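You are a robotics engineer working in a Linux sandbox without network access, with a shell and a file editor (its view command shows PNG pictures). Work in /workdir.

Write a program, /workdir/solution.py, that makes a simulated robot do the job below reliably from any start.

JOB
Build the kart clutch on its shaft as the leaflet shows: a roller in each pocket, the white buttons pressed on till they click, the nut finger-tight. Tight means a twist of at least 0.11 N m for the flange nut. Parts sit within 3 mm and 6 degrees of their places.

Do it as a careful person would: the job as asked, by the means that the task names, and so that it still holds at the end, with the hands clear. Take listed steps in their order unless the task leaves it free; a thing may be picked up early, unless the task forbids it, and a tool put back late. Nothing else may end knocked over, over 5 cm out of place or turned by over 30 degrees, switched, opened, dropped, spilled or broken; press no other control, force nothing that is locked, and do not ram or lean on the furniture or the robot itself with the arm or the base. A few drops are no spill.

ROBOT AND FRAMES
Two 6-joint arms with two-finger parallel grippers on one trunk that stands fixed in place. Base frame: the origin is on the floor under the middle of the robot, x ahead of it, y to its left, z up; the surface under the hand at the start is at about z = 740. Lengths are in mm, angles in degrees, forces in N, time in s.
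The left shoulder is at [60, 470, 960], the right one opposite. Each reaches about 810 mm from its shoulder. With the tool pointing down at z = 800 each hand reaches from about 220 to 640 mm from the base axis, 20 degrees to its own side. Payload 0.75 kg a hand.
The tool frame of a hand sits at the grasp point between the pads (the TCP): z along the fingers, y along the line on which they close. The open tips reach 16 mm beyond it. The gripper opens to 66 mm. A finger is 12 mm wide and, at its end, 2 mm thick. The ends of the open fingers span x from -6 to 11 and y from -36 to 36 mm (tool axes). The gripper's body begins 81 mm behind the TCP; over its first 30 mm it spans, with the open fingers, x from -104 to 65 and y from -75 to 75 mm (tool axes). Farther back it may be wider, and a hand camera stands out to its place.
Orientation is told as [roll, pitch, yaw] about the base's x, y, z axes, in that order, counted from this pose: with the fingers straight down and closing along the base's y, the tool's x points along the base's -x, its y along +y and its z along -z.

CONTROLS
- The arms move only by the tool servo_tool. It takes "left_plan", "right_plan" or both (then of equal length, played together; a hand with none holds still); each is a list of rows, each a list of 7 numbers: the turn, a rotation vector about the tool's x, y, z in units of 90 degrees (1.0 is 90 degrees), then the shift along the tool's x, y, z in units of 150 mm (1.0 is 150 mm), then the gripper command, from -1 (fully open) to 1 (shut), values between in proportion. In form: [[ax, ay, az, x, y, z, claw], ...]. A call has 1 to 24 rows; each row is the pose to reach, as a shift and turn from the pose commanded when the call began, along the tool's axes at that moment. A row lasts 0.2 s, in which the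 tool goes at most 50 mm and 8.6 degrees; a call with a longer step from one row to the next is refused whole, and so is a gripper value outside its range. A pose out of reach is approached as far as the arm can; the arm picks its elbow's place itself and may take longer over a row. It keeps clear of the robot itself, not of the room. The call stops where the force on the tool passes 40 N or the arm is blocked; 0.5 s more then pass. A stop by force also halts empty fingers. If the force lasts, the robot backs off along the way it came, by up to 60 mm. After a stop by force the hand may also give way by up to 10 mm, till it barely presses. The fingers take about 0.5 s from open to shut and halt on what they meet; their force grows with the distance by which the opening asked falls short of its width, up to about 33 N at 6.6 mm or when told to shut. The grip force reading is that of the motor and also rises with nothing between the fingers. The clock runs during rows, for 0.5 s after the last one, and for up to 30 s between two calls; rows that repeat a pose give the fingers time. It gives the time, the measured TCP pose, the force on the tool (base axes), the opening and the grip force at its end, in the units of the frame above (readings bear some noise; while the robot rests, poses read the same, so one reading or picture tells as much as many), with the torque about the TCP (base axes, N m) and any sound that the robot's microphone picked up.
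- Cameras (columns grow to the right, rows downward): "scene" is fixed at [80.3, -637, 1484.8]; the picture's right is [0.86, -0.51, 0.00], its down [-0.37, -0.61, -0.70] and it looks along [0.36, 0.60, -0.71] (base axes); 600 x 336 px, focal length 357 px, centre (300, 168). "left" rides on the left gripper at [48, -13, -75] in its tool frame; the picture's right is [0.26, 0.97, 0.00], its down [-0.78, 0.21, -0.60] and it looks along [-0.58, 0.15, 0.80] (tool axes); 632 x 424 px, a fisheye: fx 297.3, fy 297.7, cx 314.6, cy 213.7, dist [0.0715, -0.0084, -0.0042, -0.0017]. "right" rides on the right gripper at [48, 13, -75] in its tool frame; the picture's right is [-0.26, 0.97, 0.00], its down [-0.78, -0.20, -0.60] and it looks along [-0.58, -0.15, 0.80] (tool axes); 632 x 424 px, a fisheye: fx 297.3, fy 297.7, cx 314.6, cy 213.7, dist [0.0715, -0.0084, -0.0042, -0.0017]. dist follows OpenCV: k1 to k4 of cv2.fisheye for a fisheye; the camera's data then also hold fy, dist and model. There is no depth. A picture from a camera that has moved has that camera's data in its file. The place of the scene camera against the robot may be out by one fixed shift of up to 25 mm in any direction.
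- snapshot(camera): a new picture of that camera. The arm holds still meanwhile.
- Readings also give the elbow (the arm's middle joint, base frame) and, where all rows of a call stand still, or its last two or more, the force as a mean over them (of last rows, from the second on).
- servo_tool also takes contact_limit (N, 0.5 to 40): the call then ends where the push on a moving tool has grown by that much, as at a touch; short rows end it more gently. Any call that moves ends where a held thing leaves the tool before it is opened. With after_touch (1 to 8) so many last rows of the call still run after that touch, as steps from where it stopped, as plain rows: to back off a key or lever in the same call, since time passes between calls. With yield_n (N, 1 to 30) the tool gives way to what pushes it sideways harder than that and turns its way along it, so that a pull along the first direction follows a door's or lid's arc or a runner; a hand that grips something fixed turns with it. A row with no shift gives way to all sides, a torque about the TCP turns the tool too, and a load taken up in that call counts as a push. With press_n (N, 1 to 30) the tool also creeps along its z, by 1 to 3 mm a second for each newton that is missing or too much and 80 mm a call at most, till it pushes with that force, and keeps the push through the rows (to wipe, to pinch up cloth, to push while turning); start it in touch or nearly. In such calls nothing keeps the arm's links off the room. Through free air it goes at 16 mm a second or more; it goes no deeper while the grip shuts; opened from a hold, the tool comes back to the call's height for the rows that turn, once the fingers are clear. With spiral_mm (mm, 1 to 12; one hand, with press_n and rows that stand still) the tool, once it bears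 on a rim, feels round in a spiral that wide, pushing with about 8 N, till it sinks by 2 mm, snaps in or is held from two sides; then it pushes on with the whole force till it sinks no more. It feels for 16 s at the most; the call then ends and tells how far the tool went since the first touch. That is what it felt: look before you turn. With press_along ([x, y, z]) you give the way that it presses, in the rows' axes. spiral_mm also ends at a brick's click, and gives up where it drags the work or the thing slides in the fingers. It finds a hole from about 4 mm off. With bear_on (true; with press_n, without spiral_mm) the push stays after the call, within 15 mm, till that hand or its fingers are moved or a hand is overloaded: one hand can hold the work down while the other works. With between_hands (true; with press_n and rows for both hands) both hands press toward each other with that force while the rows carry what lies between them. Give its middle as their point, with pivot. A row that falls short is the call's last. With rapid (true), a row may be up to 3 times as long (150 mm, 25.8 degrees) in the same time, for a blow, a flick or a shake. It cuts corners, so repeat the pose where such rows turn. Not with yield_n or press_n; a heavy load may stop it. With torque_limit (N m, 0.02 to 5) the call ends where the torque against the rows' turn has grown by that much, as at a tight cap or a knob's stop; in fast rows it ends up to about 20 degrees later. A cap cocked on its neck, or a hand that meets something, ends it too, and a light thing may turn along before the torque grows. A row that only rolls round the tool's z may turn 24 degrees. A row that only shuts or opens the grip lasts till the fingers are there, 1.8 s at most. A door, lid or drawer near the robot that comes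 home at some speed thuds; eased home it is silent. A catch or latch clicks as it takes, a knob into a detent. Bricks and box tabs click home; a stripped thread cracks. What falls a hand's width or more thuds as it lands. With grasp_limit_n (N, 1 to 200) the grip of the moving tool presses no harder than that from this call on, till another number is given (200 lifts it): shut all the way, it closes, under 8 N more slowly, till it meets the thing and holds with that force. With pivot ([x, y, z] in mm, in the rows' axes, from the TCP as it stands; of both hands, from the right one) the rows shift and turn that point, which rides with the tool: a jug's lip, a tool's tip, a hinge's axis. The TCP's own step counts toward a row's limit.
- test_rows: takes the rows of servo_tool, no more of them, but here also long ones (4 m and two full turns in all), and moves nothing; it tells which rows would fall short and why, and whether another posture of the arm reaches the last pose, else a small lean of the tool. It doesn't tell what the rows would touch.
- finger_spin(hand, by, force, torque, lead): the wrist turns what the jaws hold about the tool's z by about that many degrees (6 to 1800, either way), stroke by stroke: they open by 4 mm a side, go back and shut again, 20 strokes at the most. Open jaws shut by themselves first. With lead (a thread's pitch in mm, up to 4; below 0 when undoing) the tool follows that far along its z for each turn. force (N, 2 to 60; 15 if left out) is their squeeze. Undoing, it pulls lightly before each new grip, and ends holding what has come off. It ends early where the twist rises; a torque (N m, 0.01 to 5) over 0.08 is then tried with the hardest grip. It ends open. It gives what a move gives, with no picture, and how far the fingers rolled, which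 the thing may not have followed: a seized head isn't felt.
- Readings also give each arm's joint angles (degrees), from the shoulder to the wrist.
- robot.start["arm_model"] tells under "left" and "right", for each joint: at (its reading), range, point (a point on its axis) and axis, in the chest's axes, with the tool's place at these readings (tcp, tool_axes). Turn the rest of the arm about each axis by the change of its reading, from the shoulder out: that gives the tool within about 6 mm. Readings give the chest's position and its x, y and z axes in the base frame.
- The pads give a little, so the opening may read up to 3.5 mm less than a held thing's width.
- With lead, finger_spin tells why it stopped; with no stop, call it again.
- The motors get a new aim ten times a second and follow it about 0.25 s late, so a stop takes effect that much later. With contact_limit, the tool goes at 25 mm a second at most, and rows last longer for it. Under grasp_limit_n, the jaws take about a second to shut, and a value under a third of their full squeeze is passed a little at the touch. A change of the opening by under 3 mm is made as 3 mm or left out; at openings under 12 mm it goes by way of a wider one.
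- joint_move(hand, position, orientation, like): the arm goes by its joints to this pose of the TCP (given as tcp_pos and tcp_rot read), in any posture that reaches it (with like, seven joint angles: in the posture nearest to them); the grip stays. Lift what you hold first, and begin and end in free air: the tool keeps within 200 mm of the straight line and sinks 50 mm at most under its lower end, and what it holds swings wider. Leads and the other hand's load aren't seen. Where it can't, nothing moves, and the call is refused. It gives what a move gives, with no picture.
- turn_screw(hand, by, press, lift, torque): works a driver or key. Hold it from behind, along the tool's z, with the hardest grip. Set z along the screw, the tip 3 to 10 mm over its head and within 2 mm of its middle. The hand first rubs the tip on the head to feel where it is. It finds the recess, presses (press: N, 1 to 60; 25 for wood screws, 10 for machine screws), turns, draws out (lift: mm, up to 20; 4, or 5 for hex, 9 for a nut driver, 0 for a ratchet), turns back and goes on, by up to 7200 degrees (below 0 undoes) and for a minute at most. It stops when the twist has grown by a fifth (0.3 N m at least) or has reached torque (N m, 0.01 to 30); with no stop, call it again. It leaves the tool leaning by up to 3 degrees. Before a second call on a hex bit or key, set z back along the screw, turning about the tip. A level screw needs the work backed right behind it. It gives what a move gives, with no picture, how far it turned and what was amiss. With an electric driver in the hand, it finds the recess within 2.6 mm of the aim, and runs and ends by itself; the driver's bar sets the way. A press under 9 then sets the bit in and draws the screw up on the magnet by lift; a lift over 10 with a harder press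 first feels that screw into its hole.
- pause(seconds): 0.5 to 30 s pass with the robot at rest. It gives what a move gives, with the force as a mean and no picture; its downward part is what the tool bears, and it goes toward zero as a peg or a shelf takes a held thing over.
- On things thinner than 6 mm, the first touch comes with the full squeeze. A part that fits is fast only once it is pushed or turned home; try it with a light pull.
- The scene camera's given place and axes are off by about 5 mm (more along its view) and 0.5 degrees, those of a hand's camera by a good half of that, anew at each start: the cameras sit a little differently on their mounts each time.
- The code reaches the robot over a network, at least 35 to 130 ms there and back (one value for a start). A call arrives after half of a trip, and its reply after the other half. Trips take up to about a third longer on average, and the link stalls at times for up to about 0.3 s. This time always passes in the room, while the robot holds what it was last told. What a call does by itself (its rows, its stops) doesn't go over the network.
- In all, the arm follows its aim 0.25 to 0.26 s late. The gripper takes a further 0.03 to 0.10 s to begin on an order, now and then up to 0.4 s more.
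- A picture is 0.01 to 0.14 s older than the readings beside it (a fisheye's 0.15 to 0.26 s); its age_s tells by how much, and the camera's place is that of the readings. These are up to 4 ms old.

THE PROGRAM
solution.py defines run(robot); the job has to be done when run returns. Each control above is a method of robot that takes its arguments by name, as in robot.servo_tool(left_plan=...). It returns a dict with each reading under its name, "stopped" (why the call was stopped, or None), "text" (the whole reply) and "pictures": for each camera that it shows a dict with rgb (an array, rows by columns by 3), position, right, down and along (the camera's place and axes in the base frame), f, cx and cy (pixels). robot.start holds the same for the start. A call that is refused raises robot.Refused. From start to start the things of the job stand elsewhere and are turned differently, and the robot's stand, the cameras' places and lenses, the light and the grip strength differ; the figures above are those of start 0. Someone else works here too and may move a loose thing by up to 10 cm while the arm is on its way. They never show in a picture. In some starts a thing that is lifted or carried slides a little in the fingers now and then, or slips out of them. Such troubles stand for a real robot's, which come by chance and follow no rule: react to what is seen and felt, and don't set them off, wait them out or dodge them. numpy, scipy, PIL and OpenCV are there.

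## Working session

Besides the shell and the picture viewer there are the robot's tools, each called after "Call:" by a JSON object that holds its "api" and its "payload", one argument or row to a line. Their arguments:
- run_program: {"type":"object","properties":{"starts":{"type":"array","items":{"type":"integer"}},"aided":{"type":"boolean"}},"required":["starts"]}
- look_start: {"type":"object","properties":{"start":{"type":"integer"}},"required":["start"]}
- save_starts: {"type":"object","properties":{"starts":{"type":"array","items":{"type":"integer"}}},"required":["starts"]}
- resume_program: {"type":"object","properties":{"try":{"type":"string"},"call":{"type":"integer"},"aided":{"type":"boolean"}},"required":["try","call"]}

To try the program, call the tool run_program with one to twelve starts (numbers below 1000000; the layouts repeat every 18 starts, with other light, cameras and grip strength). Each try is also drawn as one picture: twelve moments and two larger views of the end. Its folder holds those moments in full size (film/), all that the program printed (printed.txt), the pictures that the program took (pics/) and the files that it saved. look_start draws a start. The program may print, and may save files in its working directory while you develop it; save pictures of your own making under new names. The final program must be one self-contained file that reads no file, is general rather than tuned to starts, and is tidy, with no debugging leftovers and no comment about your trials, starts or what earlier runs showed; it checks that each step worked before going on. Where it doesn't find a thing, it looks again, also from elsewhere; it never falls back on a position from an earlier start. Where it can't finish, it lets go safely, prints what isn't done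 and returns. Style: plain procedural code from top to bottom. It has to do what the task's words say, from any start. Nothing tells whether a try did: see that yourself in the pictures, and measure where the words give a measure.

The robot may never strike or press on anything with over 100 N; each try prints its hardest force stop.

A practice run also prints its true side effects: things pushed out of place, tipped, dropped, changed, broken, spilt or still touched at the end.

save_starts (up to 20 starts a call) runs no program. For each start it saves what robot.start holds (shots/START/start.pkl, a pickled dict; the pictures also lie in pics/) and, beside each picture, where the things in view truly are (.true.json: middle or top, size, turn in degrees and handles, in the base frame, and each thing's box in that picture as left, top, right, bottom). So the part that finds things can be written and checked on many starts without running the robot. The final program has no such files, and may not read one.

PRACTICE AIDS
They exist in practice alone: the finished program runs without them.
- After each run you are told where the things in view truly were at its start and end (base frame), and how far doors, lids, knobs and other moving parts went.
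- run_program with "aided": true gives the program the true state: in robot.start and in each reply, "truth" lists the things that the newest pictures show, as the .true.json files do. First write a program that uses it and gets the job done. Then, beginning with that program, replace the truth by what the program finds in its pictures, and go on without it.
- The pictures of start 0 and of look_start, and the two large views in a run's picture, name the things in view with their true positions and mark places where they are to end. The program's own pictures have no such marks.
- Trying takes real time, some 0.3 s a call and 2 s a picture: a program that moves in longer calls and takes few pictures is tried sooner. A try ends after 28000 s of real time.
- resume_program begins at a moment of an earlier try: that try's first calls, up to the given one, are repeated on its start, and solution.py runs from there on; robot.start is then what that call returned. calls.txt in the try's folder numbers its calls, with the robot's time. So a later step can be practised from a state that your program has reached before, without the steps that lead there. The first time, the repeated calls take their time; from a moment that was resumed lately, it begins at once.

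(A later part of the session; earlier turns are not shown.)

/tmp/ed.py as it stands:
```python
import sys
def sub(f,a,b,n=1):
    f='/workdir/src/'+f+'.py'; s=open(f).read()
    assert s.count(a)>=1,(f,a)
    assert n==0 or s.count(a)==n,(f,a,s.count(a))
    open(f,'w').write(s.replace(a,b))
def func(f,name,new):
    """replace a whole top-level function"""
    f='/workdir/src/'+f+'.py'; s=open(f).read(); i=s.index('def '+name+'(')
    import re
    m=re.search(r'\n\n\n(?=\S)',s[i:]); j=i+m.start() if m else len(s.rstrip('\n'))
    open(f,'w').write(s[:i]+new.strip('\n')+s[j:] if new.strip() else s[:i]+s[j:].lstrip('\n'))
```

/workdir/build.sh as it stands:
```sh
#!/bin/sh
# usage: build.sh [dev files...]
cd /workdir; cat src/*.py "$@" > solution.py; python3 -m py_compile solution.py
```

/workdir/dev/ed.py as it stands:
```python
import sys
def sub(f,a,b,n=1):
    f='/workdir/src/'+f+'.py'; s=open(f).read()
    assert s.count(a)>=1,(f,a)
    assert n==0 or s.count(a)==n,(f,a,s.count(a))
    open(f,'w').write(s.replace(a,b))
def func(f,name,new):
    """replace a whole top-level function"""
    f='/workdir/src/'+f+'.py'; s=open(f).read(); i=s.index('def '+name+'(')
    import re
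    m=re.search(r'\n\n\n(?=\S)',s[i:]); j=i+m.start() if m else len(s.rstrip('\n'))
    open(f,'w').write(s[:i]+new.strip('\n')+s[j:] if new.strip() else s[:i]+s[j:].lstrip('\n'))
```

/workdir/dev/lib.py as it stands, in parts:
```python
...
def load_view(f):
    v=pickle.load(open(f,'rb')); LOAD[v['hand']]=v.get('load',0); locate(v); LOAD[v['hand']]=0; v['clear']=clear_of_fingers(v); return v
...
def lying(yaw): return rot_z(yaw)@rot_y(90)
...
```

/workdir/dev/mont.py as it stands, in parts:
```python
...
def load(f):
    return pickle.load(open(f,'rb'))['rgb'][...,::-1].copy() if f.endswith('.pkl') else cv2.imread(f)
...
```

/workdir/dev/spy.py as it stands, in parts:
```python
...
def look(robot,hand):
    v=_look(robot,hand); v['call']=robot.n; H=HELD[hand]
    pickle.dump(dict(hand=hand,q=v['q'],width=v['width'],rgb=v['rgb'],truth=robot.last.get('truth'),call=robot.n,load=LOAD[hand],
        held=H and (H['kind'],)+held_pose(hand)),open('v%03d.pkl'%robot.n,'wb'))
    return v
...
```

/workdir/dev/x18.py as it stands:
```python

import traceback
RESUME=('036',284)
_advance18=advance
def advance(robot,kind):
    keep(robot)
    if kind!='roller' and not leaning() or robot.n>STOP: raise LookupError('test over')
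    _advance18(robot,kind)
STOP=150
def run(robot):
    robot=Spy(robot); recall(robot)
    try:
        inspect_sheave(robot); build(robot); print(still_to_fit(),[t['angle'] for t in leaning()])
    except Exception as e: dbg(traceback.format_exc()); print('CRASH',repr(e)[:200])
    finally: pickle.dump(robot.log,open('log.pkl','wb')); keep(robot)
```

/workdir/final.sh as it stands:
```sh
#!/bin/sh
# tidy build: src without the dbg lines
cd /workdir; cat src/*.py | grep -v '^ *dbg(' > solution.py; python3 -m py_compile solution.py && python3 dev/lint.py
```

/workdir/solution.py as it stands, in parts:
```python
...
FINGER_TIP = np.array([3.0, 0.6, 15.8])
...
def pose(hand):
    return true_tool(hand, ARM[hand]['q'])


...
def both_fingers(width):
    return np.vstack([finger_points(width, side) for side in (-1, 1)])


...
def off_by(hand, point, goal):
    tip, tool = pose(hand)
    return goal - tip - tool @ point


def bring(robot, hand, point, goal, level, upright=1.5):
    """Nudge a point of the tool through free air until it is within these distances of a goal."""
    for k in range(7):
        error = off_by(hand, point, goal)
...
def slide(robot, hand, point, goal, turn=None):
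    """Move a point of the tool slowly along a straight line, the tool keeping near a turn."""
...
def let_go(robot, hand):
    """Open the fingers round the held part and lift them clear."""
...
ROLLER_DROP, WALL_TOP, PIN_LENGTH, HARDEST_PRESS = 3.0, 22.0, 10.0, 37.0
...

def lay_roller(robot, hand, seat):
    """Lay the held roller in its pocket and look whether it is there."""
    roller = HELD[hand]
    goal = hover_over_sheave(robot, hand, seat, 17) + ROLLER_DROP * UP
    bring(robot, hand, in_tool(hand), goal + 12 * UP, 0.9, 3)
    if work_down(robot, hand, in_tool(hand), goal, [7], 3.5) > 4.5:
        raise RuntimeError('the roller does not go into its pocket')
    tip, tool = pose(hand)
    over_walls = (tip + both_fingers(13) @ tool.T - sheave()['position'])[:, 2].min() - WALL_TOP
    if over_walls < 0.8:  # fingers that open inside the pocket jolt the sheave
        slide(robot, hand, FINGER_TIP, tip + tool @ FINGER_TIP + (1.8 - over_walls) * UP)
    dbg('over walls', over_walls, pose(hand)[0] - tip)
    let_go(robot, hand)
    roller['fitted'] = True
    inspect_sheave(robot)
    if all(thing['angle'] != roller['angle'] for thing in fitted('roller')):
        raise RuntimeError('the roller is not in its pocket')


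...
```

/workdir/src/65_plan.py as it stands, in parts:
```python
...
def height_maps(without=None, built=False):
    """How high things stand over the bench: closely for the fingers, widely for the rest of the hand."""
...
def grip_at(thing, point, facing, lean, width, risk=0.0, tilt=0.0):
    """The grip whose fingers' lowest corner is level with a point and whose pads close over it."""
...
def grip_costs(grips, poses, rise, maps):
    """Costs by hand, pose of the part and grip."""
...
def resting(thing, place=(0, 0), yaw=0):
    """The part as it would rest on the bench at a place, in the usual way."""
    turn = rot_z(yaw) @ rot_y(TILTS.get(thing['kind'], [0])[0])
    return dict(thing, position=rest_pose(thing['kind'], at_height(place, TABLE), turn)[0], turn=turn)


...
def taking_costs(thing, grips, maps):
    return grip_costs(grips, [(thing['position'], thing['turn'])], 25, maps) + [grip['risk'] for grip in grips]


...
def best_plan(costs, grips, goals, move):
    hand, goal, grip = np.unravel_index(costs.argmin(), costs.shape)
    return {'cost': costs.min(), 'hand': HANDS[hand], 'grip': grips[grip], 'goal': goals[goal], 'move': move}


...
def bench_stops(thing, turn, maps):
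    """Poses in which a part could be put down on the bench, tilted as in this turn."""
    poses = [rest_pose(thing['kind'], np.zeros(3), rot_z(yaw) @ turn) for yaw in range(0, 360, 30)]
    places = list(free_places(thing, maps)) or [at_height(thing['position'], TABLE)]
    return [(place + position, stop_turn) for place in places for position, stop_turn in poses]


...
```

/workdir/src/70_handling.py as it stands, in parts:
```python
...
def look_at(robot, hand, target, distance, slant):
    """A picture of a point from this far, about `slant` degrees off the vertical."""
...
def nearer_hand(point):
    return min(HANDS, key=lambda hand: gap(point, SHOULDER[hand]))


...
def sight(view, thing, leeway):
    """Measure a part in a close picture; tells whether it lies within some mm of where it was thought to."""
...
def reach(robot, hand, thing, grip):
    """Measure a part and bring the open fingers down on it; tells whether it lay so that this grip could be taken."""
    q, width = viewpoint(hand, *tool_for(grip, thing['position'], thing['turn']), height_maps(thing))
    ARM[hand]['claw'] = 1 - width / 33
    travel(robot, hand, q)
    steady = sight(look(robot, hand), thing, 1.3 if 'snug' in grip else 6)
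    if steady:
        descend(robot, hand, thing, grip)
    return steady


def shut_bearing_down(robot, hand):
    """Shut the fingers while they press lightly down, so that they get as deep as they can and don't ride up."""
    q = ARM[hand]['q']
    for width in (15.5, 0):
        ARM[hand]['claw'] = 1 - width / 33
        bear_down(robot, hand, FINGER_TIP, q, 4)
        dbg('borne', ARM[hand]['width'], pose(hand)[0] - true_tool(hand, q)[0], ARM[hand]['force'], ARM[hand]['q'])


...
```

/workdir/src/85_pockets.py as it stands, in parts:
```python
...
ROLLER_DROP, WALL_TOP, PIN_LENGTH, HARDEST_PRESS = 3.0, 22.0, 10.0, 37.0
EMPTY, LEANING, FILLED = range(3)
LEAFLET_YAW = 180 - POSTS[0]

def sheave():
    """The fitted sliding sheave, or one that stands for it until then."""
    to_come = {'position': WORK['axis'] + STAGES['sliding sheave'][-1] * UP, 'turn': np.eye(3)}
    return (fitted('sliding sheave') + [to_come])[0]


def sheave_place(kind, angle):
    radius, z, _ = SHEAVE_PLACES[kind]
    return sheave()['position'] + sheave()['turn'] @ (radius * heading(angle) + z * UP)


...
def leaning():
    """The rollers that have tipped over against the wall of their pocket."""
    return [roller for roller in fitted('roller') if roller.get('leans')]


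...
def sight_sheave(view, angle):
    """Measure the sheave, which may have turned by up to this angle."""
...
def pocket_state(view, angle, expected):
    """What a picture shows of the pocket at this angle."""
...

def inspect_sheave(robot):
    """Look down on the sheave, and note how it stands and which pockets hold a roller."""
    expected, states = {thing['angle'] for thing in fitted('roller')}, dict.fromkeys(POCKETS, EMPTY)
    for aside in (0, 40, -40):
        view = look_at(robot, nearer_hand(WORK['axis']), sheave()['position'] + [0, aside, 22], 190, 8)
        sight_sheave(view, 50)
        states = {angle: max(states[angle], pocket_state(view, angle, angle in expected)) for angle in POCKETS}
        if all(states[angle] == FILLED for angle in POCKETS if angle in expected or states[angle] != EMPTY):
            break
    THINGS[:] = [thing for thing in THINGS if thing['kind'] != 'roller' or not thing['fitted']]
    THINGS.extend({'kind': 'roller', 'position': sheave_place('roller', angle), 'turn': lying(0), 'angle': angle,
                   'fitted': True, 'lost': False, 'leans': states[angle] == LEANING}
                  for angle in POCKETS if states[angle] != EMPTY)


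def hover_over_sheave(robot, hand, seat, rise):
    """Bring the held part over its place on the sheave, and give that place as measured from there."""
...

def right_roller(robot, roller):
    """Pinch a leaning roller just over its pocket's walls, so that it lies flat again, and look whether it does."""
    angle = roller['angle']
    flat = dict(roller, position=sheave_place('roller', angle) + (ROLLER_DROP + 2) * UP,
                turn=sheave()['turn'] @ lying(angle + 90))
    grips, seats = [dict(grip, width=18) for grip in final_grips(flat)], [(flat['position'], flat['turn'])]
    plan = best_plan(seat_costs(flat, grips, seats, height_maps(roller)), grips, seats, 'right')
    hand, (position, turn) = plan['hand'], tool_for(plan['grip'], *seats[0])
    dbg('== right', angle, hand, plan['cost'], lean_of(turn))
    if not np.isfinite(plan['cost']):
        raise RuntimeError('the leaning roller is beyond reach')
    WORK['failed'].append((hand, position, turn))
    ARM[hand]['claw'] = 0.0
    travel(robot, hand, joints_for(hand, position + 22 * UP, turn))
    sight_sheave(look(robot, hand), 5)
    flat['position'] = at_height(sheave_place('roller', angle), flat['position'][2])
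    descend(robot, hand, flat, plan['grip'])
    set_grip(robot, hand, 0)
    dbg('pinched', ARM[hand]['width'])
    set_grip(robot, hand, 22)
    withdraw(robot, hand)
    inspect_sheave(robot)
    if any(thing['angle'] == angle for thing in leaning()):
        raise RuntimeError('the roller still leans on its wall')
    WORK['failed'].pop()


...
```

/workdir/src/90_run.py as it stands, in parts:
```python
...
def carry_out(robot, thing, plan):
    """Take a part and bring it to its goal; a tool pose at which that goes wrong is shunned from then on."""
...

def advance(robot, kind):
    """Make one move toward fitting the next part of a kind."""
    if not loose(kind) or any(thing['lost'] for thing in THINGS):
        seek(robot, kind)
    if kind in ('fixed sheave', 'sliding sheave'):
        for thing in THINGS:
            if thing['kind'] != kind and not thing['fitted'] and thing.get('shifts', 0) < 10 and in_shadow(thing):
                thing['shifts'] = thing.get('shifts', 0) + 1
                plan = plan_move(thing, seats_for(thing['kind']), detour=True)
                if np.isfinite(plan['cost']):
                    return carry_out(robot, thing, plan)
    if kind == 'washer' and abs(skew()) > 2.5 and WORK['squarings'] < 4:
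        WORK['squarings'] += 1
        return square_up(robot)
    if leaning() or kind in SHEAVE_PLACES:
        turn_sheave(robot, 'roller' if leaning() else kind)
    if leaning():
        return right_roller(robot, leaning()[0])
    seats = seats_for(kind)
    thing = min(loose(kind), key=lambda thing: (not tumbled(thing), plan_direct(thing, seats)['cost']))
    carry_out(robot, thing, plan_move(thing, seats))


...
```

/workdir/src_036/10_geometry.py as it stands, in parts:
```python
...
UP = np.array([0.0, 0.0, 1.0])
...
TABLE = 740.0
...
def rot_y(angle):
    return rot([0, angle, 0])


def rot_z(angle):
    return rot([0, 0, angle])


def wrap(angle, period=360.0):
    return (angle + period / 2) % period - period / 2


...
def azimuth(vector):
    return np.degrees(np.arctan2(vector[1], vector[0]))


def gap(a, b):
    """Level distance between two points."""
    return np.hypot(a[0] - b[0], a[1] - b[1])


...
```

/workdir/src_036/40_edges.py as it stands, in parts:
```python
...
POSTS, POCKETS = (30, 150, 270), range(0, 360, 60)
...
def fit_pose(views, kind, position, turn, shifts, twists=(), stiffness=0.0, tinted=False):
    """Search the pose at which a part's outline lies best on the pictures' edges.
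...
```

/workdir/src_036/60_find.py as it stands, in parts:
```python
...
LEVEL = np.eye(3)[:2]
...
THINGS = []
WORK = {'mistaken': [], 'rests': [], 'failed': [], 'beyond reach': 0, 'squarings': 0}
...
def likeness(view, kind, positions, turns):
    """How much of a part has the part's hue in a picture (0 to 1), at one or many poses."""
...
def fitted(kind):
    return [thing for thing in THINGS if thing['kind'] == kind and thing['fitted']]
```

View /workdir/pics/tip.png

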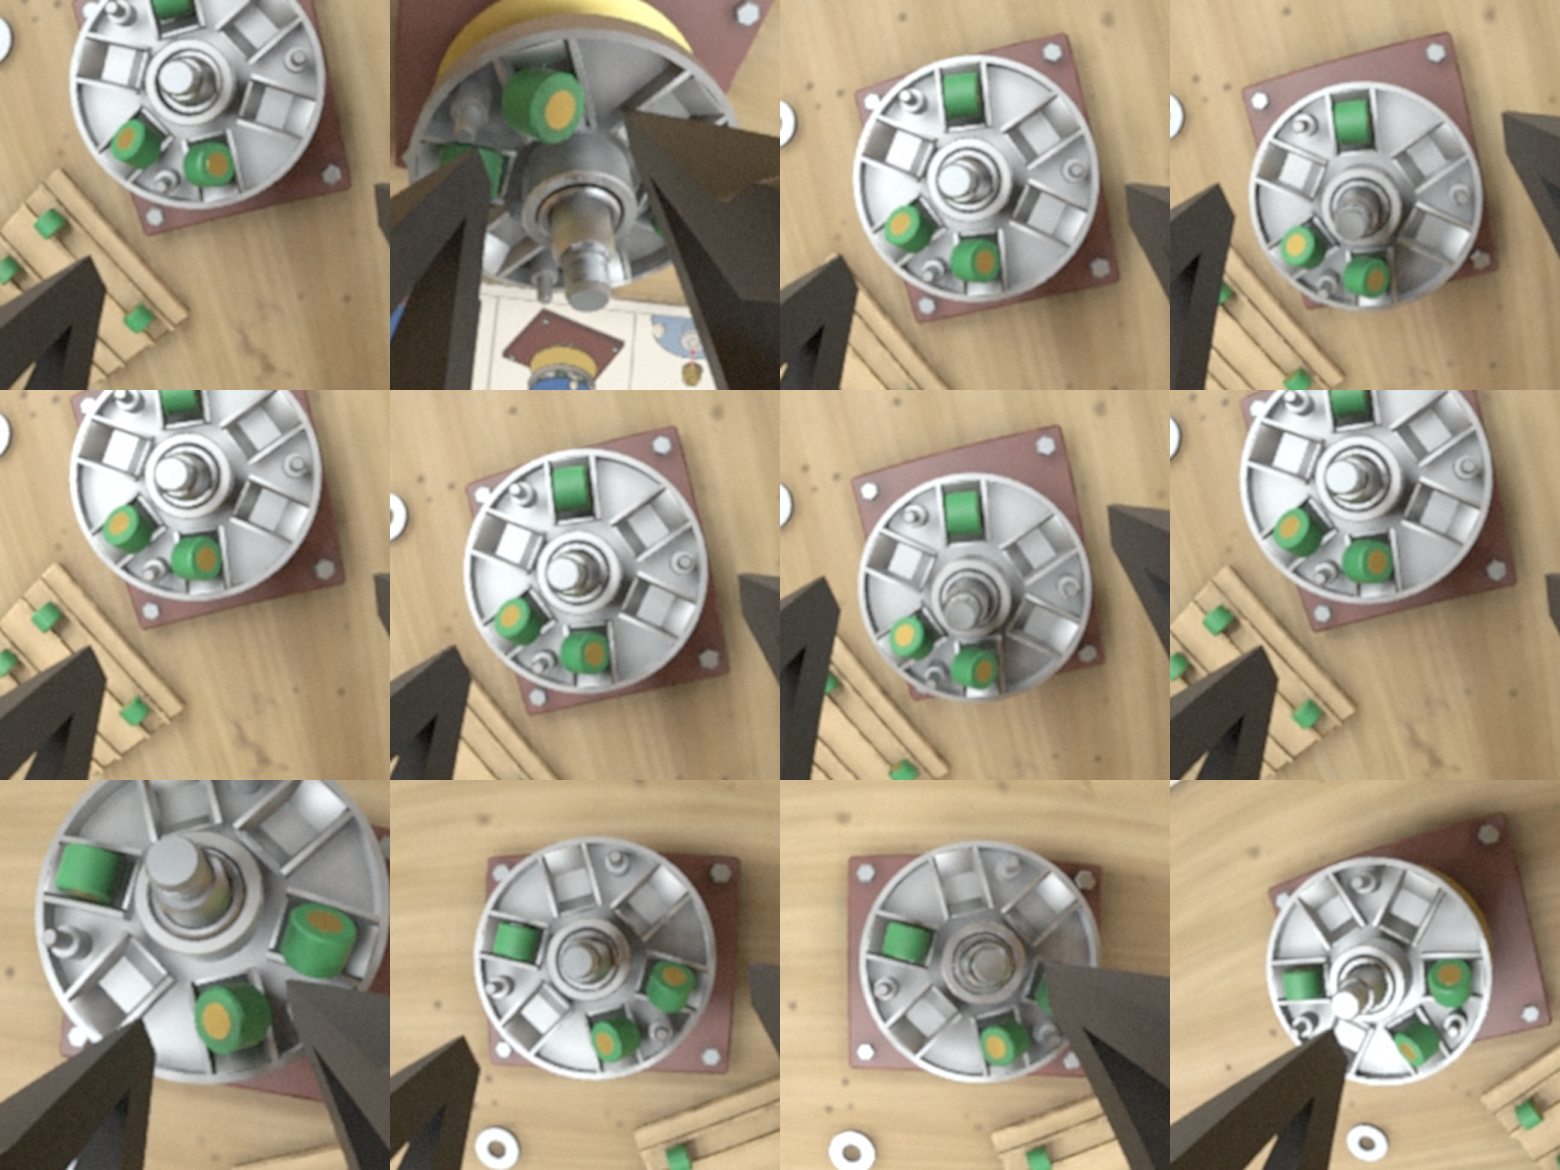

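```bash
cd /workdir; grep -n "def tumbled\|def is_lying\|def twists_for\|def tilt_of\|def lying\|def middle_of\|def top_of\|def rest_pose\|def foot_of" -A7 src/*.py | cut -d- -f3- | cut -c1-130 | grep -v '^$' | head -80; grep -n "def fit_pose" -A42 src/40_edges.py | cut -d- -f2- | cut -c1-130
```

```text
src/60_find.py:76:def lying(yaw):
    """Axes of a part that lies with its own axis pointing to this azimuth."""
    return rot_z(yaw) @ rot_y(90)
src/60_find.py:81:def is_lying(turn):
    return abs(turn[2, 2]) < 0.7
src/60_find.py:85:def tilt_of(turn):
    return np.degrees(np.arccos(np.clip(turn[2, 2], -1, 1)))
src/60_find.py:89:def tumbled(thing):
    """Whether a part on the bench rests in another way than the usual one."""
    return not thing['fitted'] and abs(tilt_of(thing['turn']) - TILTS.get(thing['kind'], [0])[0]) > 45
src/60_find.py:94:def foot_of(kind):
    return {'roller': -6.5, 'button': -10.5}.get(kind, 0.0)
def hull_of(kind):
    radius, height = KINDS[kind][1:3]
    rings = (radius, 0), (radius / 2, 0), (9 if kind == 'nut' else min(radius, 17), height)
    return np.vstack([circle(ring, foot_of(kind) + z)[:, 0] for ring, z in rings])
src/60_find.py:104:def middle_of(thing):
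    return thing['position'] + thing['turn'][:, 2] * (foot_of(thing['kind']) + KINDS[thing['kind']][2] / 2)
src/60_find.py:108:def top_of(thing):
    return thing['position'][2] + (hull_of(thing['kind']) @ thing['turn'][2]).max()
src/60_find.py:112:def rest_pose(kind, place, turn):
    """The pose of a part with this turn that touches the level of a place, its middle over that place."""
    middle = turn[:, 2] * (foot_of(kind) + KINDS[kind][2] / 2)
    return place - at_height(middle, (hull_of(kind) @ turn[2]).min()), turn
def nearest_views(views, point, count):
    """The pictures that show a point from nearest."""
src/60_find.py:163:def twists_for(kind, turn, angle):
    """The turn about the vertical that a picture can tell for a part."""
    return [angle * UP] if is_lying(turn) or 'marks' in SHAPES[kind] and turn[2, 2] > 0 else []
def size_up(views, kind, place, stray):
    """Fit a part that was spotted near a place."""
    views = nearest_views(views, place, 4)
106:def fit_pose(views, kind, position, turn, shifts, twists=(), stiffness=0.0, tinted=False):
    """Search the pose at which a part's outline lies best on the pictures' edges.

    `shifts` and `twists` are the vectors (mm, degrees) by which it may be off; `tinted` asks for its hue too.
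    Gives the position, the turn and the mean support of the strokes in view.
    """
    moves = np.array([np.r_[v, 0, 0, 0] for v in shifts] + [np.r_[0, 0, 0, v] for v in twists]).reshape(-1, 6)
    outlines = [outline_of(kind, (view['eye'] - position) @ turn) for view in views]

    def poses(amounts):
        steps = amounts @ moves
        return position + steps[:, :3], Rotation.from_rotvec(steps[:, 3:], degrees=True).as_matrix() @ turn

    def support(amounts, sigma):
        positions, turns = poses(amounts)
        sums = sum(edge_support(view, outline, positions, turns, sigma, tinted)
                   for view, outline in zip(views, outlines))
        hue = np.max([likeness(view, kind, positions, turns) for view in views], axis=0) if tinted else 1
        return hue * sums[0] / np.maximum(sums[1], max(20, 0.9 * sums[1].mean()))

    chance = np.random.default_rng(0)
    amounts = chance.uniform(-1, 1, (600 * len(moves), len(moves)))
    for sigma in (2.4, 2.4, 1.5, 1.5, 0.9, 0.9, 0.9, 0.9):
        scores = support(amounts, sigma) - stiffness * (amounts ** 2).sum(1)
        best = amounts[np.argsort(-scores)[:4 + 3 * len(moves)]]
        scatter = chance.normal(size=(40 * len(moves), len(best))) @ (best - best[0]) * (1.3 / np.sqrt(len(best)))
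        scatter += chance.normal(size=scatter.shape) * 0.008 * sigma
        amounts = np.vstack([best, np.clip(best[0] + scatter, -1, 1)])
    positions, turns = poses(best[:1])
    return positions[0], turns[0], support(best[:1], 0.9)[0]
```

```bash
cd /workdir; cat > dev/t_rr2.py <<'E'
exec(open('/workdir/dev/lib.py').read())
def dbg(*a): pass
for d,s,V in (('038_start233','036_start233/s284',(3,6,9,13,24,27,48,58,64,77,81)),('036_start245','036_start245/s451',(445,448,451,476))):
  globals().update(pickle.load(open('runs/%s.pkl'%s,'rb')))
  for c in V:
    v=load_view('runs/%s/v%03d.pkl'%(d,c)); sight_sheave(v,50); out=[]
    for a in POCKETS:
        P=sheave_place('roller',a); flat=sheave()['turn']@lying(a+90)
        T=[t for t in v['truth'] if 'roller w' in t['name'] and gap(t['centre'],P)<10 and t['centre'][2]>800]
        if not T: continue
        t=T[0]; ax=rot_z(t['yaw']+90*0)@rot_y(t['tilt'])@UP
        fits=[fit_pose([v],'roller',P+UP*(k!=0),flat@rot_y(k),4*LEVEL,[15*UP],0.04) for k in (0,-43,43)]
        out.append('%d tilt%d st%d %s'%(a,t['tilt'],pocket_state(v,a,True),[int(100*f[2]) for f in fits]))
    print(d[-3:],c,' | '.join(out))
E
python3 dev/t_rr2.py
```

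```text
233 3 0 tilt90 st2 [64, 43, 40] | 120 tilt138 st1 [47, 43, 61] | 180 tilt41 st1 [60, 58, 46]
233 6 0 tilt90 st2 [60, 43, 42] | 120 tilt138 st1 [62, 46, 62] | 180 tilt41 st1 [32, 52, 39]
233 9 0 tilt90 st2 [67, 57, 55] | 120 tilt138 st1 [41, 42, 58] | 180 tilt41 st1 [61, 58, 46]
233 13 0 tilt90 st0 [21, 31, 62] | 120 tilt138 st1 [49, 26, 51] | 180 tilt41 st0 [36, 56, 40]
233 24 0 tilt90 st2 [64, 45, 45] | 120 tilt144 st1 [51, 47, 61] | 180 tilt47 st1 [62, 58, 46]
233 27 0 tilt90 st2 [62, 44, 46] | 120 tilt144 st1 [58, 45, 60] | 180 tilt47 st1 [44, 56, 39]
233 48 0 tilt90 st2 [55, 34, 39] | 120 tilt144 st1 [44, 40, 53] | 180 tilt47 st1 [39, 52, 38]
233 58 0 tilt90 st2 [56, 45, 41] | 120 tilt138 st1 [49, 40, 56] | 180 tilt47 st1 [43, 52, 42]
233 64 0 tilt90 st2 [62, 46, 44] | 120 tilt138 st1 [37, 47, 56] | 180 tilt47 st1 [60, 56, 46]
233 77 0 tilt90 st2 [58, 46, 41] | 120 tilt138 st2 [40, 44, 56] | 180 tilt47 st1 [60, 55, 48]
233 81 0 tilt90 st1 [50, 33, 28] | 120 tilt138 st0 [42, 47, 58] | 180 tilt47 st1 [39, 53, 35]
245 445 120 tilt90 st2 [59, 42, 39] | 180 tilt90 st2 [66, 41, 42] | 240 tilt90 st2 [62, 47, 45] | 300 tilt133 st1 [50, 40, 57]
245 448 120 tilt90 st2 [61, 37, 43] | 180 tilt90 st2 [62, 42, 41] | 240 tilt90 st2 [62, 47, 47] | 300 tilt133 st1 [60, 48, 58]
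245 451 120 tilt90 st2 [66, 47, 47] | 180 tilt90 st2 [68, 41, 44] | 240 tilt90 st0 [64, 66, 60] | 300 tilt133 st1 [34, 42, 56]
245 476 0 tilt90 st2 [60, 40, 47] | 120 tilt90 st2 [61, 45, 42] | 180 tilt90 st2 [65, 45, 42] | 240 tilt90 st2 [57, 47, 35] | 300 tilt133 st1 [45, 43, 60]
```

```bash
cd /workdir; cat > /tmp/e2.py <<'E'
exec(open('/workdir/dev/ed.py').read())
sub('85_pockets','''EMPTY, LEANING, FILLED = range(3)
''','')
func('85_pockets','pocket_state','''def pocket_pose(angle):
    """The pose of a roller that lies in the pocket at this angle."""
    return sheave_place('roller', angle), sheave()['turn'] @ lying(angle + 90)
''')
func('85_pockets','inspect_sheave','''def inspect_sheave(robot):
    """Look down on the sheave, and note how it stands and which pockets hold a roller; a leaning one shows its core."""
    expected, shares = {thing['angle'] for thing in fitted('roller')}, dict.fromkeys(POCKETS, 0)
    for aside in (0, 40, -40):
        view = look_at(robot, nearer_hand(WORK['axis']), sheave()['position'] + [0, aside, 22], 190, 8)
        sight_sheave(view, 50)
        shares = {angle: max(shares[angle], likeness(view, 'roller', *pocket_pose(angle))) for angle in POCKETS}
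        taken = {angle for angle in POCKETS if shares[angle] > (0.15 if angle in expected else 0.3)}
        dbg('pockets', [int(100 * share) for share in shares.values()])
        if all(shares[angle] > 0.85 for angle in expected | taken):
            break
    THINGS[:] = [thing for thing in THINGS
                 if thing['kind'] != 'roller' or thing['lost'] or thing['position'][2] < TABLE + 60]
    THINGS.extend({'kind': 'roller', 'position': sheave_place('roller', angle), 'turn': lying(0), 'angle': angle,
                   'fitted': True, 'lost': False, 'leans': shares[angle] <= 0.85} for angle in taken)
''')
func('85_pockets','right_roller','')
sub('90_run','''def advance(robot, kind):
''','''def lift_out(robot, roller):
    """Take a leaning roller by its round side and lay it on the bench, to be fitted anew."""
    place, flat = pocket_pose(roller['angle'])
    view = look_at(robot, nearer_hand(place), place, 170, 8)
    position, turn, _ = max((fit_pose([view], 'roller', place + UP, flat @ rot_y(tilt), 4 * LEVEL, [15 * UP], 0.04)
                             for tilt in (-43, 43)), key=lambda fit: fit[2])
    roller.update(position=position, turn=turn, fitted=False)
    grips = [grip_at(roller, position - 2.5 * UP, azimuth(turn[:, 2]) + side, lean, 17.6, tilt=tilt)
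             for side in (0, 180) for lean in LEANS for tilt in (-18, -12, -6, 6, 12, 18)]
    maps = height_maps(roller)
    stops = bench_stops(roller, resting(roller)['turn'], maps)
    costs = taking_costs(roller, grips, maps) + grip_costs(grips, stops, 25, maps)
    carry_out(robot, roller, best_plan(costs, grips, stops, 'shift'))
    roller['stray'] = True
    inspect_sheave(robot)


def advance(robot, kind):
''')
sub('90_run','right_roller(robot, leaning()[0])','lift_out(robot, leaning()[0])')
sub('70_handling','''def shut_bearing_down(robot, hand):
''','''def shut_bearing_down(robot, hand):
''')
E
python3 /tmp/e2.py; cat > dev/t_rr3.py <<'E'
exec(open('/workdir/dev/lib.py').read())
def dbg(*a): pass
def lean_of(R): return '%d/%d/%d'%(wrap(azimuth(R[:,1])-90),np.degrees(np.arctan2(-R[2,0],-R[2,2])),np.degrees(np.arcsin(R[2,1])))
for s in ('036_start233/s284','036_start245/s451'):
  globals().update(pickle.load(open('runs/%s.pkl'%s,'rb')))
  for a in POCKETS:
    for k in (-43,43):
      t=time.time(); roller=fitted('roller')[0].copy(); place,flat=pocket_pose(a); position,turn=place+UP,flat@rot_y(k)
      roller.update(position=position, turn=turn, fitted=False); keep=THINGS[:]; THINGS[:]=[x for x in THINGS if not(x['kind']=='roller' and x['fitted'] and x['angle']==a)]
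      grips = [grip_at(roller, position - 2.5 * UP, azimuth(turn[:, 2]) + side, lean, 17.6, tilt=tilt)
             for side in (0, 180) for lean in LEANS for tilt in (-18, -12, -6, 6, 12, 18)]
      maps = height_maps(roller); stops = bench_stops(roller, resting(roller)['turn'], maps)
      take=taking_costs(roller, grips, maps); costs = take + grip_costs(grips, stops, 25, maps); p=best_plan(costs, grips, stops, 'shift'); THINGS[:]=keep
      print(s,a,k,p['hand'],'%.1f take %.1f'%(p['cost'],take.min()),np.isfinite(take).sum(),lean_of(turn@p['grip']['turn']),lean_of(p['goal'][1]@p['grip']['turn']),'%.1fs'%(time.time()-t))
E
python3 dev/t_rr3.py
cat > dev/t_rr4.py <<'E'
exec(open('/workdir/dev/lib.py').read())
def dbg(*a): pass
import re
E_,G=[],[]
for d in sorted(glob.glob('runs/036_start*')):
    calls=sorted({int(l.split()[0]) for l in open(d+'/dbg.txt') if ' pocket ' in l})
    S=sorted(int(f.split('/s')[-1][:-4]) for f in glob.glob(d+'/s*.pkl'))
    for c in calls:
        n=[x for x in S if x>=c]
        if not n: continue
        globals().update(pickle.load(open(d+'/s%d.pkl'%n[0],'rb')))
        v=load_view(d+'/v%03d.pkl'%c)
        for a in POCKETS:
            P,R=pocket_pose(a); T=[t for t in v['truth'] if 'roller w' in t['name'] and gap(t['centre'],P)<14 and t['centre'][2]>800]
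            sh=likeness(v,'roller',P,R)
            if not T: E_.append(sh)
            elif abs(T[0]['tilt']-90)<15: G.append(sh)
            if (not T and sh>0.1) or (T and abs(T[0]['tilt']-90)<15 and sh<0.95): print(d,c,a,'%.2f'%sh,T and T[0]['tilt'])
print(len(E_),max(E_),len(G),np.sort(G)[:12])
E
python3 dev/t_rr4.py
```

```text
036_start233/s284 0 -43 left 1.1 take 0.4 51 -1/0/-11 -158/43/-8 2.4s
036_start233/s284 0 43 left 0.7 take 0.4 51 -1/20/-5 34/-23/-4 2.6s
036_start233/s284 60 -43 left 0.7 take 0.4 69 -121/20/5 55/-23/4 2.3s
036_start233/s284 60 43 right 0.7 take 0.4 69 58/20/-5 -55/-23/-4 2.2s
036_start233/s284 120 -43 left 0.7 take 0.4 72 -61/20/5 55/-23/4 2.0s
036_start233/s284 120 43 right 0.7 take 0.4 72 118/20/-5 -55/-23/-4 1.7s
036_start233/s284 180 -43 right 0.7 take 0.4 52 -1/20/5 -34/-23/4 1.8s
036_start233/s284 180 43 right 0.9 take 0.4 52 178/10/-11 -21/-33/-8 2.5s
036_start233/s284 240 -43 right 0.7 take 0.5 30 58/19/5 -34/-23/4 2.5s
036_start233/s284 240 43 right 2.1 take 0.5 30 58/9/5 124/53/4 2.2s
036_start233/s284 300 -43 left inf take 0.6 25 118/-34/-17 12/-79/-13 2.3s
036_start233/s284 300 43 left 0.7 take 0.6 25 -61/28/-5 34/-15/-4 2.2s
036_start245/s451 0 -43 right 0.7 take 0.5 34 1/20/6 25/-23/4 3.7s
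036_start245/s451 0 43 right 1.8 take 0.5 34 1/9/12 158/53/8 3.6s
036_start245/s451 60 -43 right 0.8 take 0.8 22 61/35/6 25/-8/4 3.5s
036_start245/s451 60 43 left inf take 0.8 22 61/-35/-18 -12/9/-13 3.3s
036_start245/s451 120 -43 left inf take 1.9 5 121/-35/-18 12/-79/-13 3.4s
036_start245/s451 120 43 left 1.9 take 1.9 5 -58/50/-6 -115/6/-4 2.7s
036_start245/s451 180 -43 left inf take 1.0 27 -178/-35/-18 12/-79/-13 2.9s
036_start245/s451 180 43 right 1.0 take 1.0 27 1/45/-6 -85/1/-4 3.9s
036_start245/s451 240 -43 right 2.3 take 0.5 21 61/10/-18 -42/54/-13 3.5s
036_start245/s451 240 43 right 0.7 take 0.5 21 61/19/-6 4/-23/-4 3.3s
036_start245/s451 300 -43 right 0.8 take 0.4 65 -58/20/18 47/-24/13 3.3s
036_start245/s451 300 43 right 0.8 take 0.4 65 121/20/-12 -21/-23/-8 3.3s
runs/036_start245 451 240 0.00 90
runs/036_start245 556 0 0.81 90
runs/036_start245 556 120 0.94 90
runs/036_start245 556 180 0.81 90
runs/036_start245 556 240 0.66 90
201 0.0168167594820261 493 [0.   0.66 0.81 0.81 0.94 1.   1.   1.   1.   1.   1.   1.  ]
```

```bash
cd /workdir; cat > /tmp/e3.py <<'E'
exec(open('/workdir/dev/ed.py').read())
sub('90_run','''    stops = bench_stops(roller, resting(roller)['turn'], maps)
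    costs = taking_costs(roller, grips, maps) + grip_costs(grips, stops, 25, maps)
    carry_out(robot, roller, best_plan(costs, grips, stops, 'shift'))
''','''    stops = bench_stops(roller, resting(roller)['turn'], maps) + bench_stops(roller, turn, maps)
    leave = grip_costs(grips, stops, 25, maps) + [[4 * abs(stop_turn[2, 2])] for _, stop_turn in stops]
    carry_out(robot, roller, best_plan(taking_costs(roller, grips, maps) + leave, grips, stops, 'shift'))
''')
E
python3 /tmp/e3.py; sed -i 's/^STOP=150/STOP=135/' dev/x18.py; ./build.sh dev/spy.py dev/x18.py
```

```text
(no output)
```

Call:
{"api": "resume_program", "payload": {
  "try": "036_start233",
  "call": 284,
  "aided": true
}}

```text
start 233: the program ran to its end; ended at 1005 s after 138 calls; force stops 0; side effects: none; picture: runs/039_start233/film.png
truly, at the start (base frame, mm): shaft spacer middle [478.0, 279.0, 745.0], turned 116.0 degrees; fixed sheave middle [491.0, 148.0, 769.0], turned -170.0 degrees; idler bushing middle [330.0, 210.0, 747.0], turned -162.0 degrees; sliding sheave middle [358.0, 357.0, 756.0], turned 135.0 degrees; roller weight middle [279.0, -79.0, 757.0], turned 24.0 degrees; roller weight middle [297.0, -117.0, 757.0], turned 24.0 degrees; roller weight middle [314.0, -155.0, 757.0], turned 24.0 degrees; roller weight middle [325.0, -58.0, 757.0], turned 24.0 degrees; roller weight middle [342.0, -96.0, 757.0], turned 24.0 degrees; roller weight middle [359.0, -135.0, 757.0], turned 24.0 degrees; ramp plate middle [492.0, -436.0, 748.0], turned -173.0 degrees; thick washer middle [319.0, 66.0, 742.0], turned 38.0 degrees; slide button middle [618.0, -167.0, 746.0], turned 129.0 degrees; slide button middle [315.0, -290.0, 746.0], turned 144.0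 degrees; flange nut middle [290.0, -233.0, 747.0], turned 61.0 degrees; roller rest middle [320.0, -106.0, 746.0], turned -66.0 degrees
truly, at the end (base frame, mm): fixed sheave middle [445.0, -11.0, 809.0], turned -150.0 degrees; sliding sheave middle [445.0, -10.0, 822.0], turned -123.0 degrees; roller weight middle [279.0, -79.0, 757.0], turned 24.0 degrees; roller weight middle [271.0, 1.0, 749.0], turned 57.0 degrees; roller weight middle [428.0, 22.0, 827.0], turned -63.0 degrees; roller weight middle [325.0, -58.0, 757.0], turned 24.0 degrees; roller weight middle [353.0, -356.0, 749.0], turned -149.0 degrees; roller weight middle [359.0, -135.0, 757.0], turned 24.0 degrees; ramp plate middle [492.0, -436.0, 748.0], turned -173.0 degrees; thick washer middle [319.0, 66.0, 742.0], turned 38.0 degrees; slide button middle [551.0, 363.0, 746.0], turned -64.0 degrees; slide button middle [618.0, -167.0, 746.0], turned 129.0 degrees; slide button middle [315.0, -290.0, 746.0], turned 144.0 degrees; flange nut middle [290.0, -233.0, 747.0], turned 61.0 degrees; roller rest middle [320.0, -106.0, 746.0], turned -66.0 degrees; leaflet middle [701.0, 85.0, 873.0], turned -91.0 degrees
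test over
['roller', 'roller', 'roller', 'roller', 'roller', 'button', 'button', 'button', 'ramp plate', 'washer', 'nut'] []
```

```bash
cd /workdir; cut -c1-150 runs/039_start233/dbg.txt | grep -v "fits\|bring" | head -100
```

```text
0 recalled 0.17
3 sheave [-0.5 -0.8  0. ] -0.03 0.62
3 pockets [100, 0, 53, 40, 0, 0]
6 sheave [-0.3 -0.5  0. ] 0.20 0.56
6 pockets [100, 0, 53, 40, 0, 0]
9 sheave [-0.4 -0.6  0. ] 0.03 0.61
9 pockets [100, 0, 59, 40, 0, 0]
12 == roller right 0.70 shift -3/19 -34/-23
16 sight roller [-1.4  0.4  0. ] 0.89 47.00 0.35 0.86
22 down [-0.6 -0.3 -1.2] [-1.7 -2.   3.2] [ 51.6  39.5  74.1 -13.9  51.4  69.2]
23 gripped 16.60
25 in hand [1.3 0.  0. ] 0.31
27 sink 15.37 13.00 [-0.8 -0.2 -1.9] [-1.4 -1.6  1.4]
28 sink 1.92 5.50 [-0.9 -0.5 -1.3] [-2.  -4.1  5.1]
28 put down [-0.9 -0.5 -0.8]
34 sheave [-0.3 -0.3  0. ] -0.48 0.62
34 pockets [100, 0, 52, 0, 0, 0]
37 sheave [0.1 0.  0. ] -0.18 0.57
37 pockets [100, 0, 52, 0, 0, 0]
40 sheave [-0.1 -0.2  0. ] 0.30 0.62
40 pockets [100, 0, 56, 0, 0, 0]
43 == roller right 0.70 shift 120/20 -25/-23
47 sight roller [-5.4 -2.7  0. ] 7.49 133.00 0.34 0.86
50 sheave [-0.4 -0.5  0. ] 0.03 0.58
50 pockets [100, 0, 50, 0, 0, 0]
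53 sheave [-0.3 -0.2  0. ] 0.16 0.57
53 pockets [100, 0, 50, 0, 0, 0]
56 sheave [-0.2 -0.8  0. ] -0.06 0.62
56 pockets [100, 0, 70, 0, 0, 0]
59 == roller right 0.70 shift 119/20 -25/-23
62 sight roller [-1.1 -2.   0. ] 136.86 133.00 0.33 1.00
65 sheave [-0.4 -0.6  0. ] -0.15 0.58
65 pockets [100, 0, 45, 0, 0, 0]
68 sheave [-0.3 -0.1  0. ] -0.05 0.56
68 pockets [100, 0, 45, 0, 0, 0]
71 sheave [-0.  -1.1  0. ] -0.06 0.62
71 pockets [100, 0, 71, 0, 0, 0]
74 == roller right 0.70 shift 118/20 -25/-23
77 sight roller [-5.2 -3.1  0. ] 5.77 133.00 0.33 0.85
80 sheave [-0.2 -0.7  0. ] 0.19 0.57
80 pockets [100, 0, 52, 0, 0, 0]
83 sheave [-0.4 -0.1  0. ] 0.12 0.56
83 pockets [100, 0, 52, 0, 0, 0]
86 sheave [ 0.  -0.8  0. ] -0.45 0.62
86 pockets [100, 0, 72, 0, 0, 0]
86 turn sheave inf {-90: np.float64(0.9869604816440505), -60: np.float64(0.9879173128920071), -30: np.float64(0.9840466242603018), 30: np.float64(0.98
90 sight sliding sheave [-1.5  0.   0. ] 0.05 0.00 0.48 0.77
95 down [-0.3  1.   0.3] [ 1.8  2.2 -2.2] [50.1 38.5 77.5 -3.  37.1 14.3]
96 gripped 32.20
98 in hand [-0.2  0.1  0. ] 0.43
106 sheave [-0.7 -1.4  0. ] -0.40 0.59
106 pockets [100, 0, 45, 0, 0, 0]
109 sheave [-0.6 -1.2  0. ] -0.15 0.59
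109 pockets [100, 0, 45, 0, 0, 0]
112 sheave [-0.2 -2.1  0. ] 0.08 0.63
112 pockets [100, 0, 75, 0, 0, 0]
115 == roller right 0.71 shift -34/-25 124/18
119 sight roller [0.8 0.3 0. ] 0.16 133.00 0.45 0.81
124 down [-0.4 -0.4 -0.7] [-3.  -2.3  2. ] [38.3 51.2 53.9 30.4 77.9 68. ]
125 gripped 16.60
127 in hand [ 0.  -0.3  0. ] 0.39
130 sink 16.97 13.00 [ 1.2 -0.1 -3.8] [-1.5 -0.1  1.4]
131 sink 3.79 5.79 [ 0.8 -0.3 -0.9] [-3.  -1.1  8.4]
131 put down [ 0.8 -0.3 -0.4]
138 sheave [ 0.5 -0.9  0. ] -0.48 0.61
138 pockets [100, 0, 0, 0, 0, 0]
```

```bash
cd /workdir; cat > /tmp/e4.py <<'E'
exec(open('/workdir/dev/ed.py').read())
sub('90_run',"roller.update(position=position, turn=turn, fitted=False)","roller.update(position=position, turn=turn, fitted=False, measured=True)")
sub('70_handling',"steady = sight(look(robot, hand), thing, 1.3 if 'snug' in grip else 6)","steady = thing.pop('measured', False) or sight(look(robot, hand), thing, 1.3 if 'snug' in grip else 6)")
E
python3 /tmp/e4.py; sed -i 's/^STOP=135/STOP=165/' dev/x18.py; ./build.sh dev/spy.py dev/x18.py
```

```text
(no output)
```

Call:
{"api": "resume_program", "payload": {
  "try": "036_start233",
  "call": 284,
  "aided": true
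}}

```text
start 233: the program ran to its end; ended at 1120 s after 180 calls; force stops 0; side effects: none; picture: runs/040_start233/film.png
truly, at the start (base frame, mm): shaft spacer middle [478.0, 279.0, 745.0], turned 116.0 degrees; fixed sheave middle [491.0, 148.0, 769.0], turned -170.0 degrees; idler bushing middle [330.0, 210.0, 747.0], turned -162.0 degrees; sliding sheave middle [358.0, 357.0, 756.0], turned 135.0 degrees; roller weight middle [279.0, -79.0, 757.0], turned 24.0 degrees; roller weight middle [297.0, -117.0, 757.0], turned 24.0 degrees; roller weight middle [314.0, -155.0, 757.0], turned 24.0 degrees; roller weight middle [325.0, -58.0, 757.0], turned 24.0 degrees; roller weight middle [342.0, -96.0, 757.0], turned 24.0 degrees; roller weight middle [359.0, -135.0, 757.0], turned 24.0 degrees; ramp plate middle [492.0, -436.0, 748.0], turned -173.0 degrees; thick washer middle [319.0, 66.0, 742.0], turned 38.0 degrees; slide button middle [618.0, -167.0, 746.0], turned 129.0 degrees; slide button middle [315.0, -290.0, 746.0], turned 144.0 degrees; flange nut middle [290.0, -233.0, 747.0], turned 61.0 degrees; roller rest middle [320.0, -106.0, 746.0], turned -66.0 degrees
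truly, at the end (base frame, mm): fixed sheave middle [445.0, -10.0, 809.0], turned -150.0 degrees; sliding sheave middle [445.0, -10.0, 822.0], turned -155.0 degrees; roller weight middle [442.0, -44.0, 827.0], turned -89.0 degrees; roller weight middle [417.0, 9.0, 827.0], turned -35.0 degrees; roller weight middle [448.0, 23.0, 827.0], turned 85.0 degrees; roller weight middle [478.0, 6.0, 827.0], turned 25.0 degrees; roller weight middle [271.0, 3.0, 749.0], turned -151.0 degrees; roller weight middle [416.0, -25.0, 827.0], turned -155.0 degrees; ramp plate middle [492.0, -436.0, 748.0], turned -173.0 degrees; thick washer middle [319.0, 66.0, 742.0], turned 38.0 degrees; slide button middle [551.0, 363.0, 746.0], turned -64.0 degrees; slide button middle [618.0, -167.0, 746.0], turned 129.0 degrees; slide button middle [315.0, -290.0, 746.0], turned 144.0 degrees; flange nut middle [290.0, -233.0, 747.0], turned 61.0 degrees; roller rest middle [319.0, -107.0, 746.0], turned -66.0 degrees; leaflet middle [701.0, 85.0, 873.0], turned -91.0 degrees
test over
['roller', 'button', 'button', 'button', 'ramp plate', 'washer', 'nut'] []
```

```bash
cd /workdir; cut -c1-150 runs/040_start233/dbg.txt | grep -v "fits\|bring\|regrip\|in hand" | head -90
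```

```text
0 recalled 0.17
3 sheave [-0.5 -0.8  0. ] -0.14 0.61
3 pockets [100, 0, 53, 34, 0, 0]
6 sheave [-0.4 -0.6  0. ] 0.35 0.56
6 pockets [100, 0, 53, 34, 0, 0]
9 sheave [-0.4 -0.9  0. ] -0.12 0.61
9 pockets [100, 0, 56, 40, 0, 0]
12 == roller right 0.70 shift -3/20 -34/-23
19 down [-0.2  0.3 -0.9] [-2.7 -3.2  2.2] [ 51.2  39.5  74.1 -13.2  51.3  66.9]
20 gripped 16.60
24 sink 16.90 13.00 [ 0.2  1.1 -3.5] [-2.  -3.   1.4]
25 sink 3.45 5.50 [-0.6 -0.3 -1.2] [-1.6 -3.5  5.4]
26 sink 1.23 5.50 [-0.6 -1.1 -1.1] [-0.1 -1.2  5.3]
26 put down [-0.6 -1.1 -0.6]
32 sheave [-0.1 -0.5  0. ] -1.66 0.62
32 pockets [100, 0, 54, 0, 0, 0]
35 sheave [ 0.4 -0.1  0. ] -0.03 0.57
35 pockets [100, 0, 54, 0, 0, 0]
38 sheave [ 0.4 -0.3  0. ] 0.11 0.62
38 pockets [100, 0, 58, 0, 0, 0]
41 == roller right 0.75 shift 118/20 8/-23
45 down [-0.6 -0.6 -0.1] [0.5 0.2 2.5] [ 44.4  38.4  76.9  25.1  49.3 -85.8]
46 gripped 16.30
51 sink 17.78 13.00 [-0.4 -0.1 -4.4] [-0.9 -0.3  1.5]
52 sink 4.44 6.44 [-0.2 -0.8  0.1] [-0.9 -0.3  7.7]
52 put down [-0.2 -0.8  0.6]
59 sheave [ 0.2 -0.1  0. ] -0.60 0.63
59 pockets [100, 0, 0, 0, 0, 0]
59 == roller right 0.43 fit 21/0 26/10
63 sight roller [0.7 1.1 0. ] 0.76 90.00 0.56 1.00
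66 down [-0.5 -0.4 -0.4] [-1.3 -1.1  1.3] [46.6 35.9 94.8  4.  49.4 26.5]
67 gripped 11.70
72 sheave [-0.6 -0.   0. ] 0.86 0.41
74 sink 10.97 5.97 [ 1.   0.6 -5.1] [-3.4 -3.9  0.7]
75 sink 5.08 5.50 [0.7 0.5 0.8] [-3.4 -3.9  1.1]
76 over walls -0.85 [0.4 0.9 3.4]
83 sheave [ 0.3 -0.3  0. ] -0.53 0.63
83 pockets [100, 0, 100, 0, 0, 0]
83 == roller right 0.43 fit 25/0 86/10
87 sight roller [0.4 1.8 0. ] 1.40 90.00 0.56 1.00
89 down [ 1.1 -0.6  0.5] [0.7 0.7 1.3] [59.5 35.8 95.1  3.5 49.3 38.9]
90 gripped 11.70
96 sheave [-0.4 -1.1  0. ] -0.17 0.52
98 sink 11.61 6.61 [ 0.1 -0.8 -7.6] [-0.3  0.2  1.2]
99 sink 7.55 5.50 [ 0.1 -0.3 -1.6] [-0.5 -0.5  1.3]
100 sink 1.64 5.50 [-0.8 -0.2  0.5] [-2.  -3.1  3.6]
101 over walls -2.32 [-0.8 -0.9  1. ]
108 sheave [-0.2 -0.3  0. ] 0.36 0.58
108 pockets [100, 0, 100, 100, 0, 0]
108 == roller left 0.43 fit 60/0 -33/10
114 sight roller [ 0.7 -0.8  0. ] 1.56 90.00 0.57 1.00
117 down [-0.2 -0.6  0.5] [-1.6  4.8  1.2] [ -66.    47.1   74.8    1.8   58.7 -122.3]
118 gripped 12.00
124 sheave [-1.   0.8  0. ] 0.71 0.43
127 sink 10.63 5.63 [-1.6  1.9 -8.1] [ 0.6 -0.5  1.6]
128 sink 8.05 5.50 [-1.1  0.5 -2.8] [ 0.3 -0.   1.2]
129 sink 2.85 5.50 [-0.6  0.2  2.5] [-2.9  4.5  1.6]
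130 over walls -2.75 [ 0.7 -1.4  3.9]
139 sheave [-0.2 -0.2  0. ] -0.30 0.59
139 pockets [100, 100, 100, 100, 0, 0]
139 == roller right 0.75 fit 26/9 -152/-30
143 sight roller [0.4 1.2 0. ] 1.73 90.00 0.58 1.00
145 down [-0.7  0.2  0.5] [-1.6 -3.4  1.2] [58.1 37.7 91.9 -4.7 42.8 42.3]
146 gripped 11.70
153 sheave [-0.1 -0.5  0. ] 0.01 0.61
155 sink 12.79 7.79 [ 0.2 -0.2 -5. ] [-1.1 -1.6  1.6]
156 sink 5.00 5.50 [ 0.1  0.1 -0.1] [-4.  -4.7  2. ]
157 over walls -1.64 [-0.6 -1.5  0.8]
163 sheave [ 0.1 -0.6  0. ] -1.92 0.61
163 pockets [100, 100, 100, 100, 0, 100]
163 == roller right 3.65 shift 89/-9 30/-10
167 sight roller [ 1.8 -0.5  0. ] 7.53 90.00 0.56 1.00
170 down [-0.5  0.2  0.1] [-0.2  0.1  2. ] [ 35.   15.1 141.2 -15.3  30.  -42.8]
171 gripped 11.70
176 sink 20.05 13.00 [-0.8 -0.5 -8.7] [-1.9 -3.5  1. ]
177 sink 8.68 10.68 [-1.3 -1.8 -0.3] [ 0.1 -1.   3.2]
177 put down [-1.3 -1.8  0.2]
```

```bash
cd /workdir; cat > /tmp/e5.py <<'E'
exec(open('/workdir/dev/ed.py').read())
sub('85_pockets','''    tip, tool = pose(hand)
    over_walls = (tip + both_fingers(13) @ tool.T - sheave()['position'])[:, 2].min() - WALL_TOP
    if over_walls < 0.8:  # fingers that open inside the pocket jolt the sheave
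        slide(robot, hand, FINGER_TIP, tip + tool @ FINGER_TIP + (1.8 - over_walls) * UP)
    dbg('over walls', over_walls, pose(hand)[0] - tip)
    let_go(robot, hand)
''','''    clear_walls(robot, hand)
    let_go(robot, hand)
''')
sub('85_pockets','''def lay_roller(robot, hand, seat):
''','''def clear_walls(robot, hand):
    """Lift the finger tips over the pocket's walls, so that they have room to open."""
    for _ in range(2):
        tip, tool = pose(hand)
        room = (tip + both_fingers(13) @ tool.T - sheave()['position'])[:, 2].min() - WALL_TOP
        dbg('over walls', room)
        if room < 0.4:
            slide(robot, hand, FINGER_TIP, tip + tool @ FINGER_TIP + (1.8 - room) * UP)


def lay_roller(robot, hand, seat):
''')
E
python3 /tmp/e5.py; ./final.sh; rm -rf src_041; cp -r src src_041; cp solution.py final_041.py; diff <(cat src_036/*.py) <(cat src/*.py) | grep -c '^[<>]'; python3 -c "
import ast,sys;ast.parse(open('solution.py').read())"; awk 'length>120' solution.py | wc -l; grep -n "dbg\|truth\|open(" solution.py
```

```text
unused top: set()
2136 lines; no docstring: []
113
0
```

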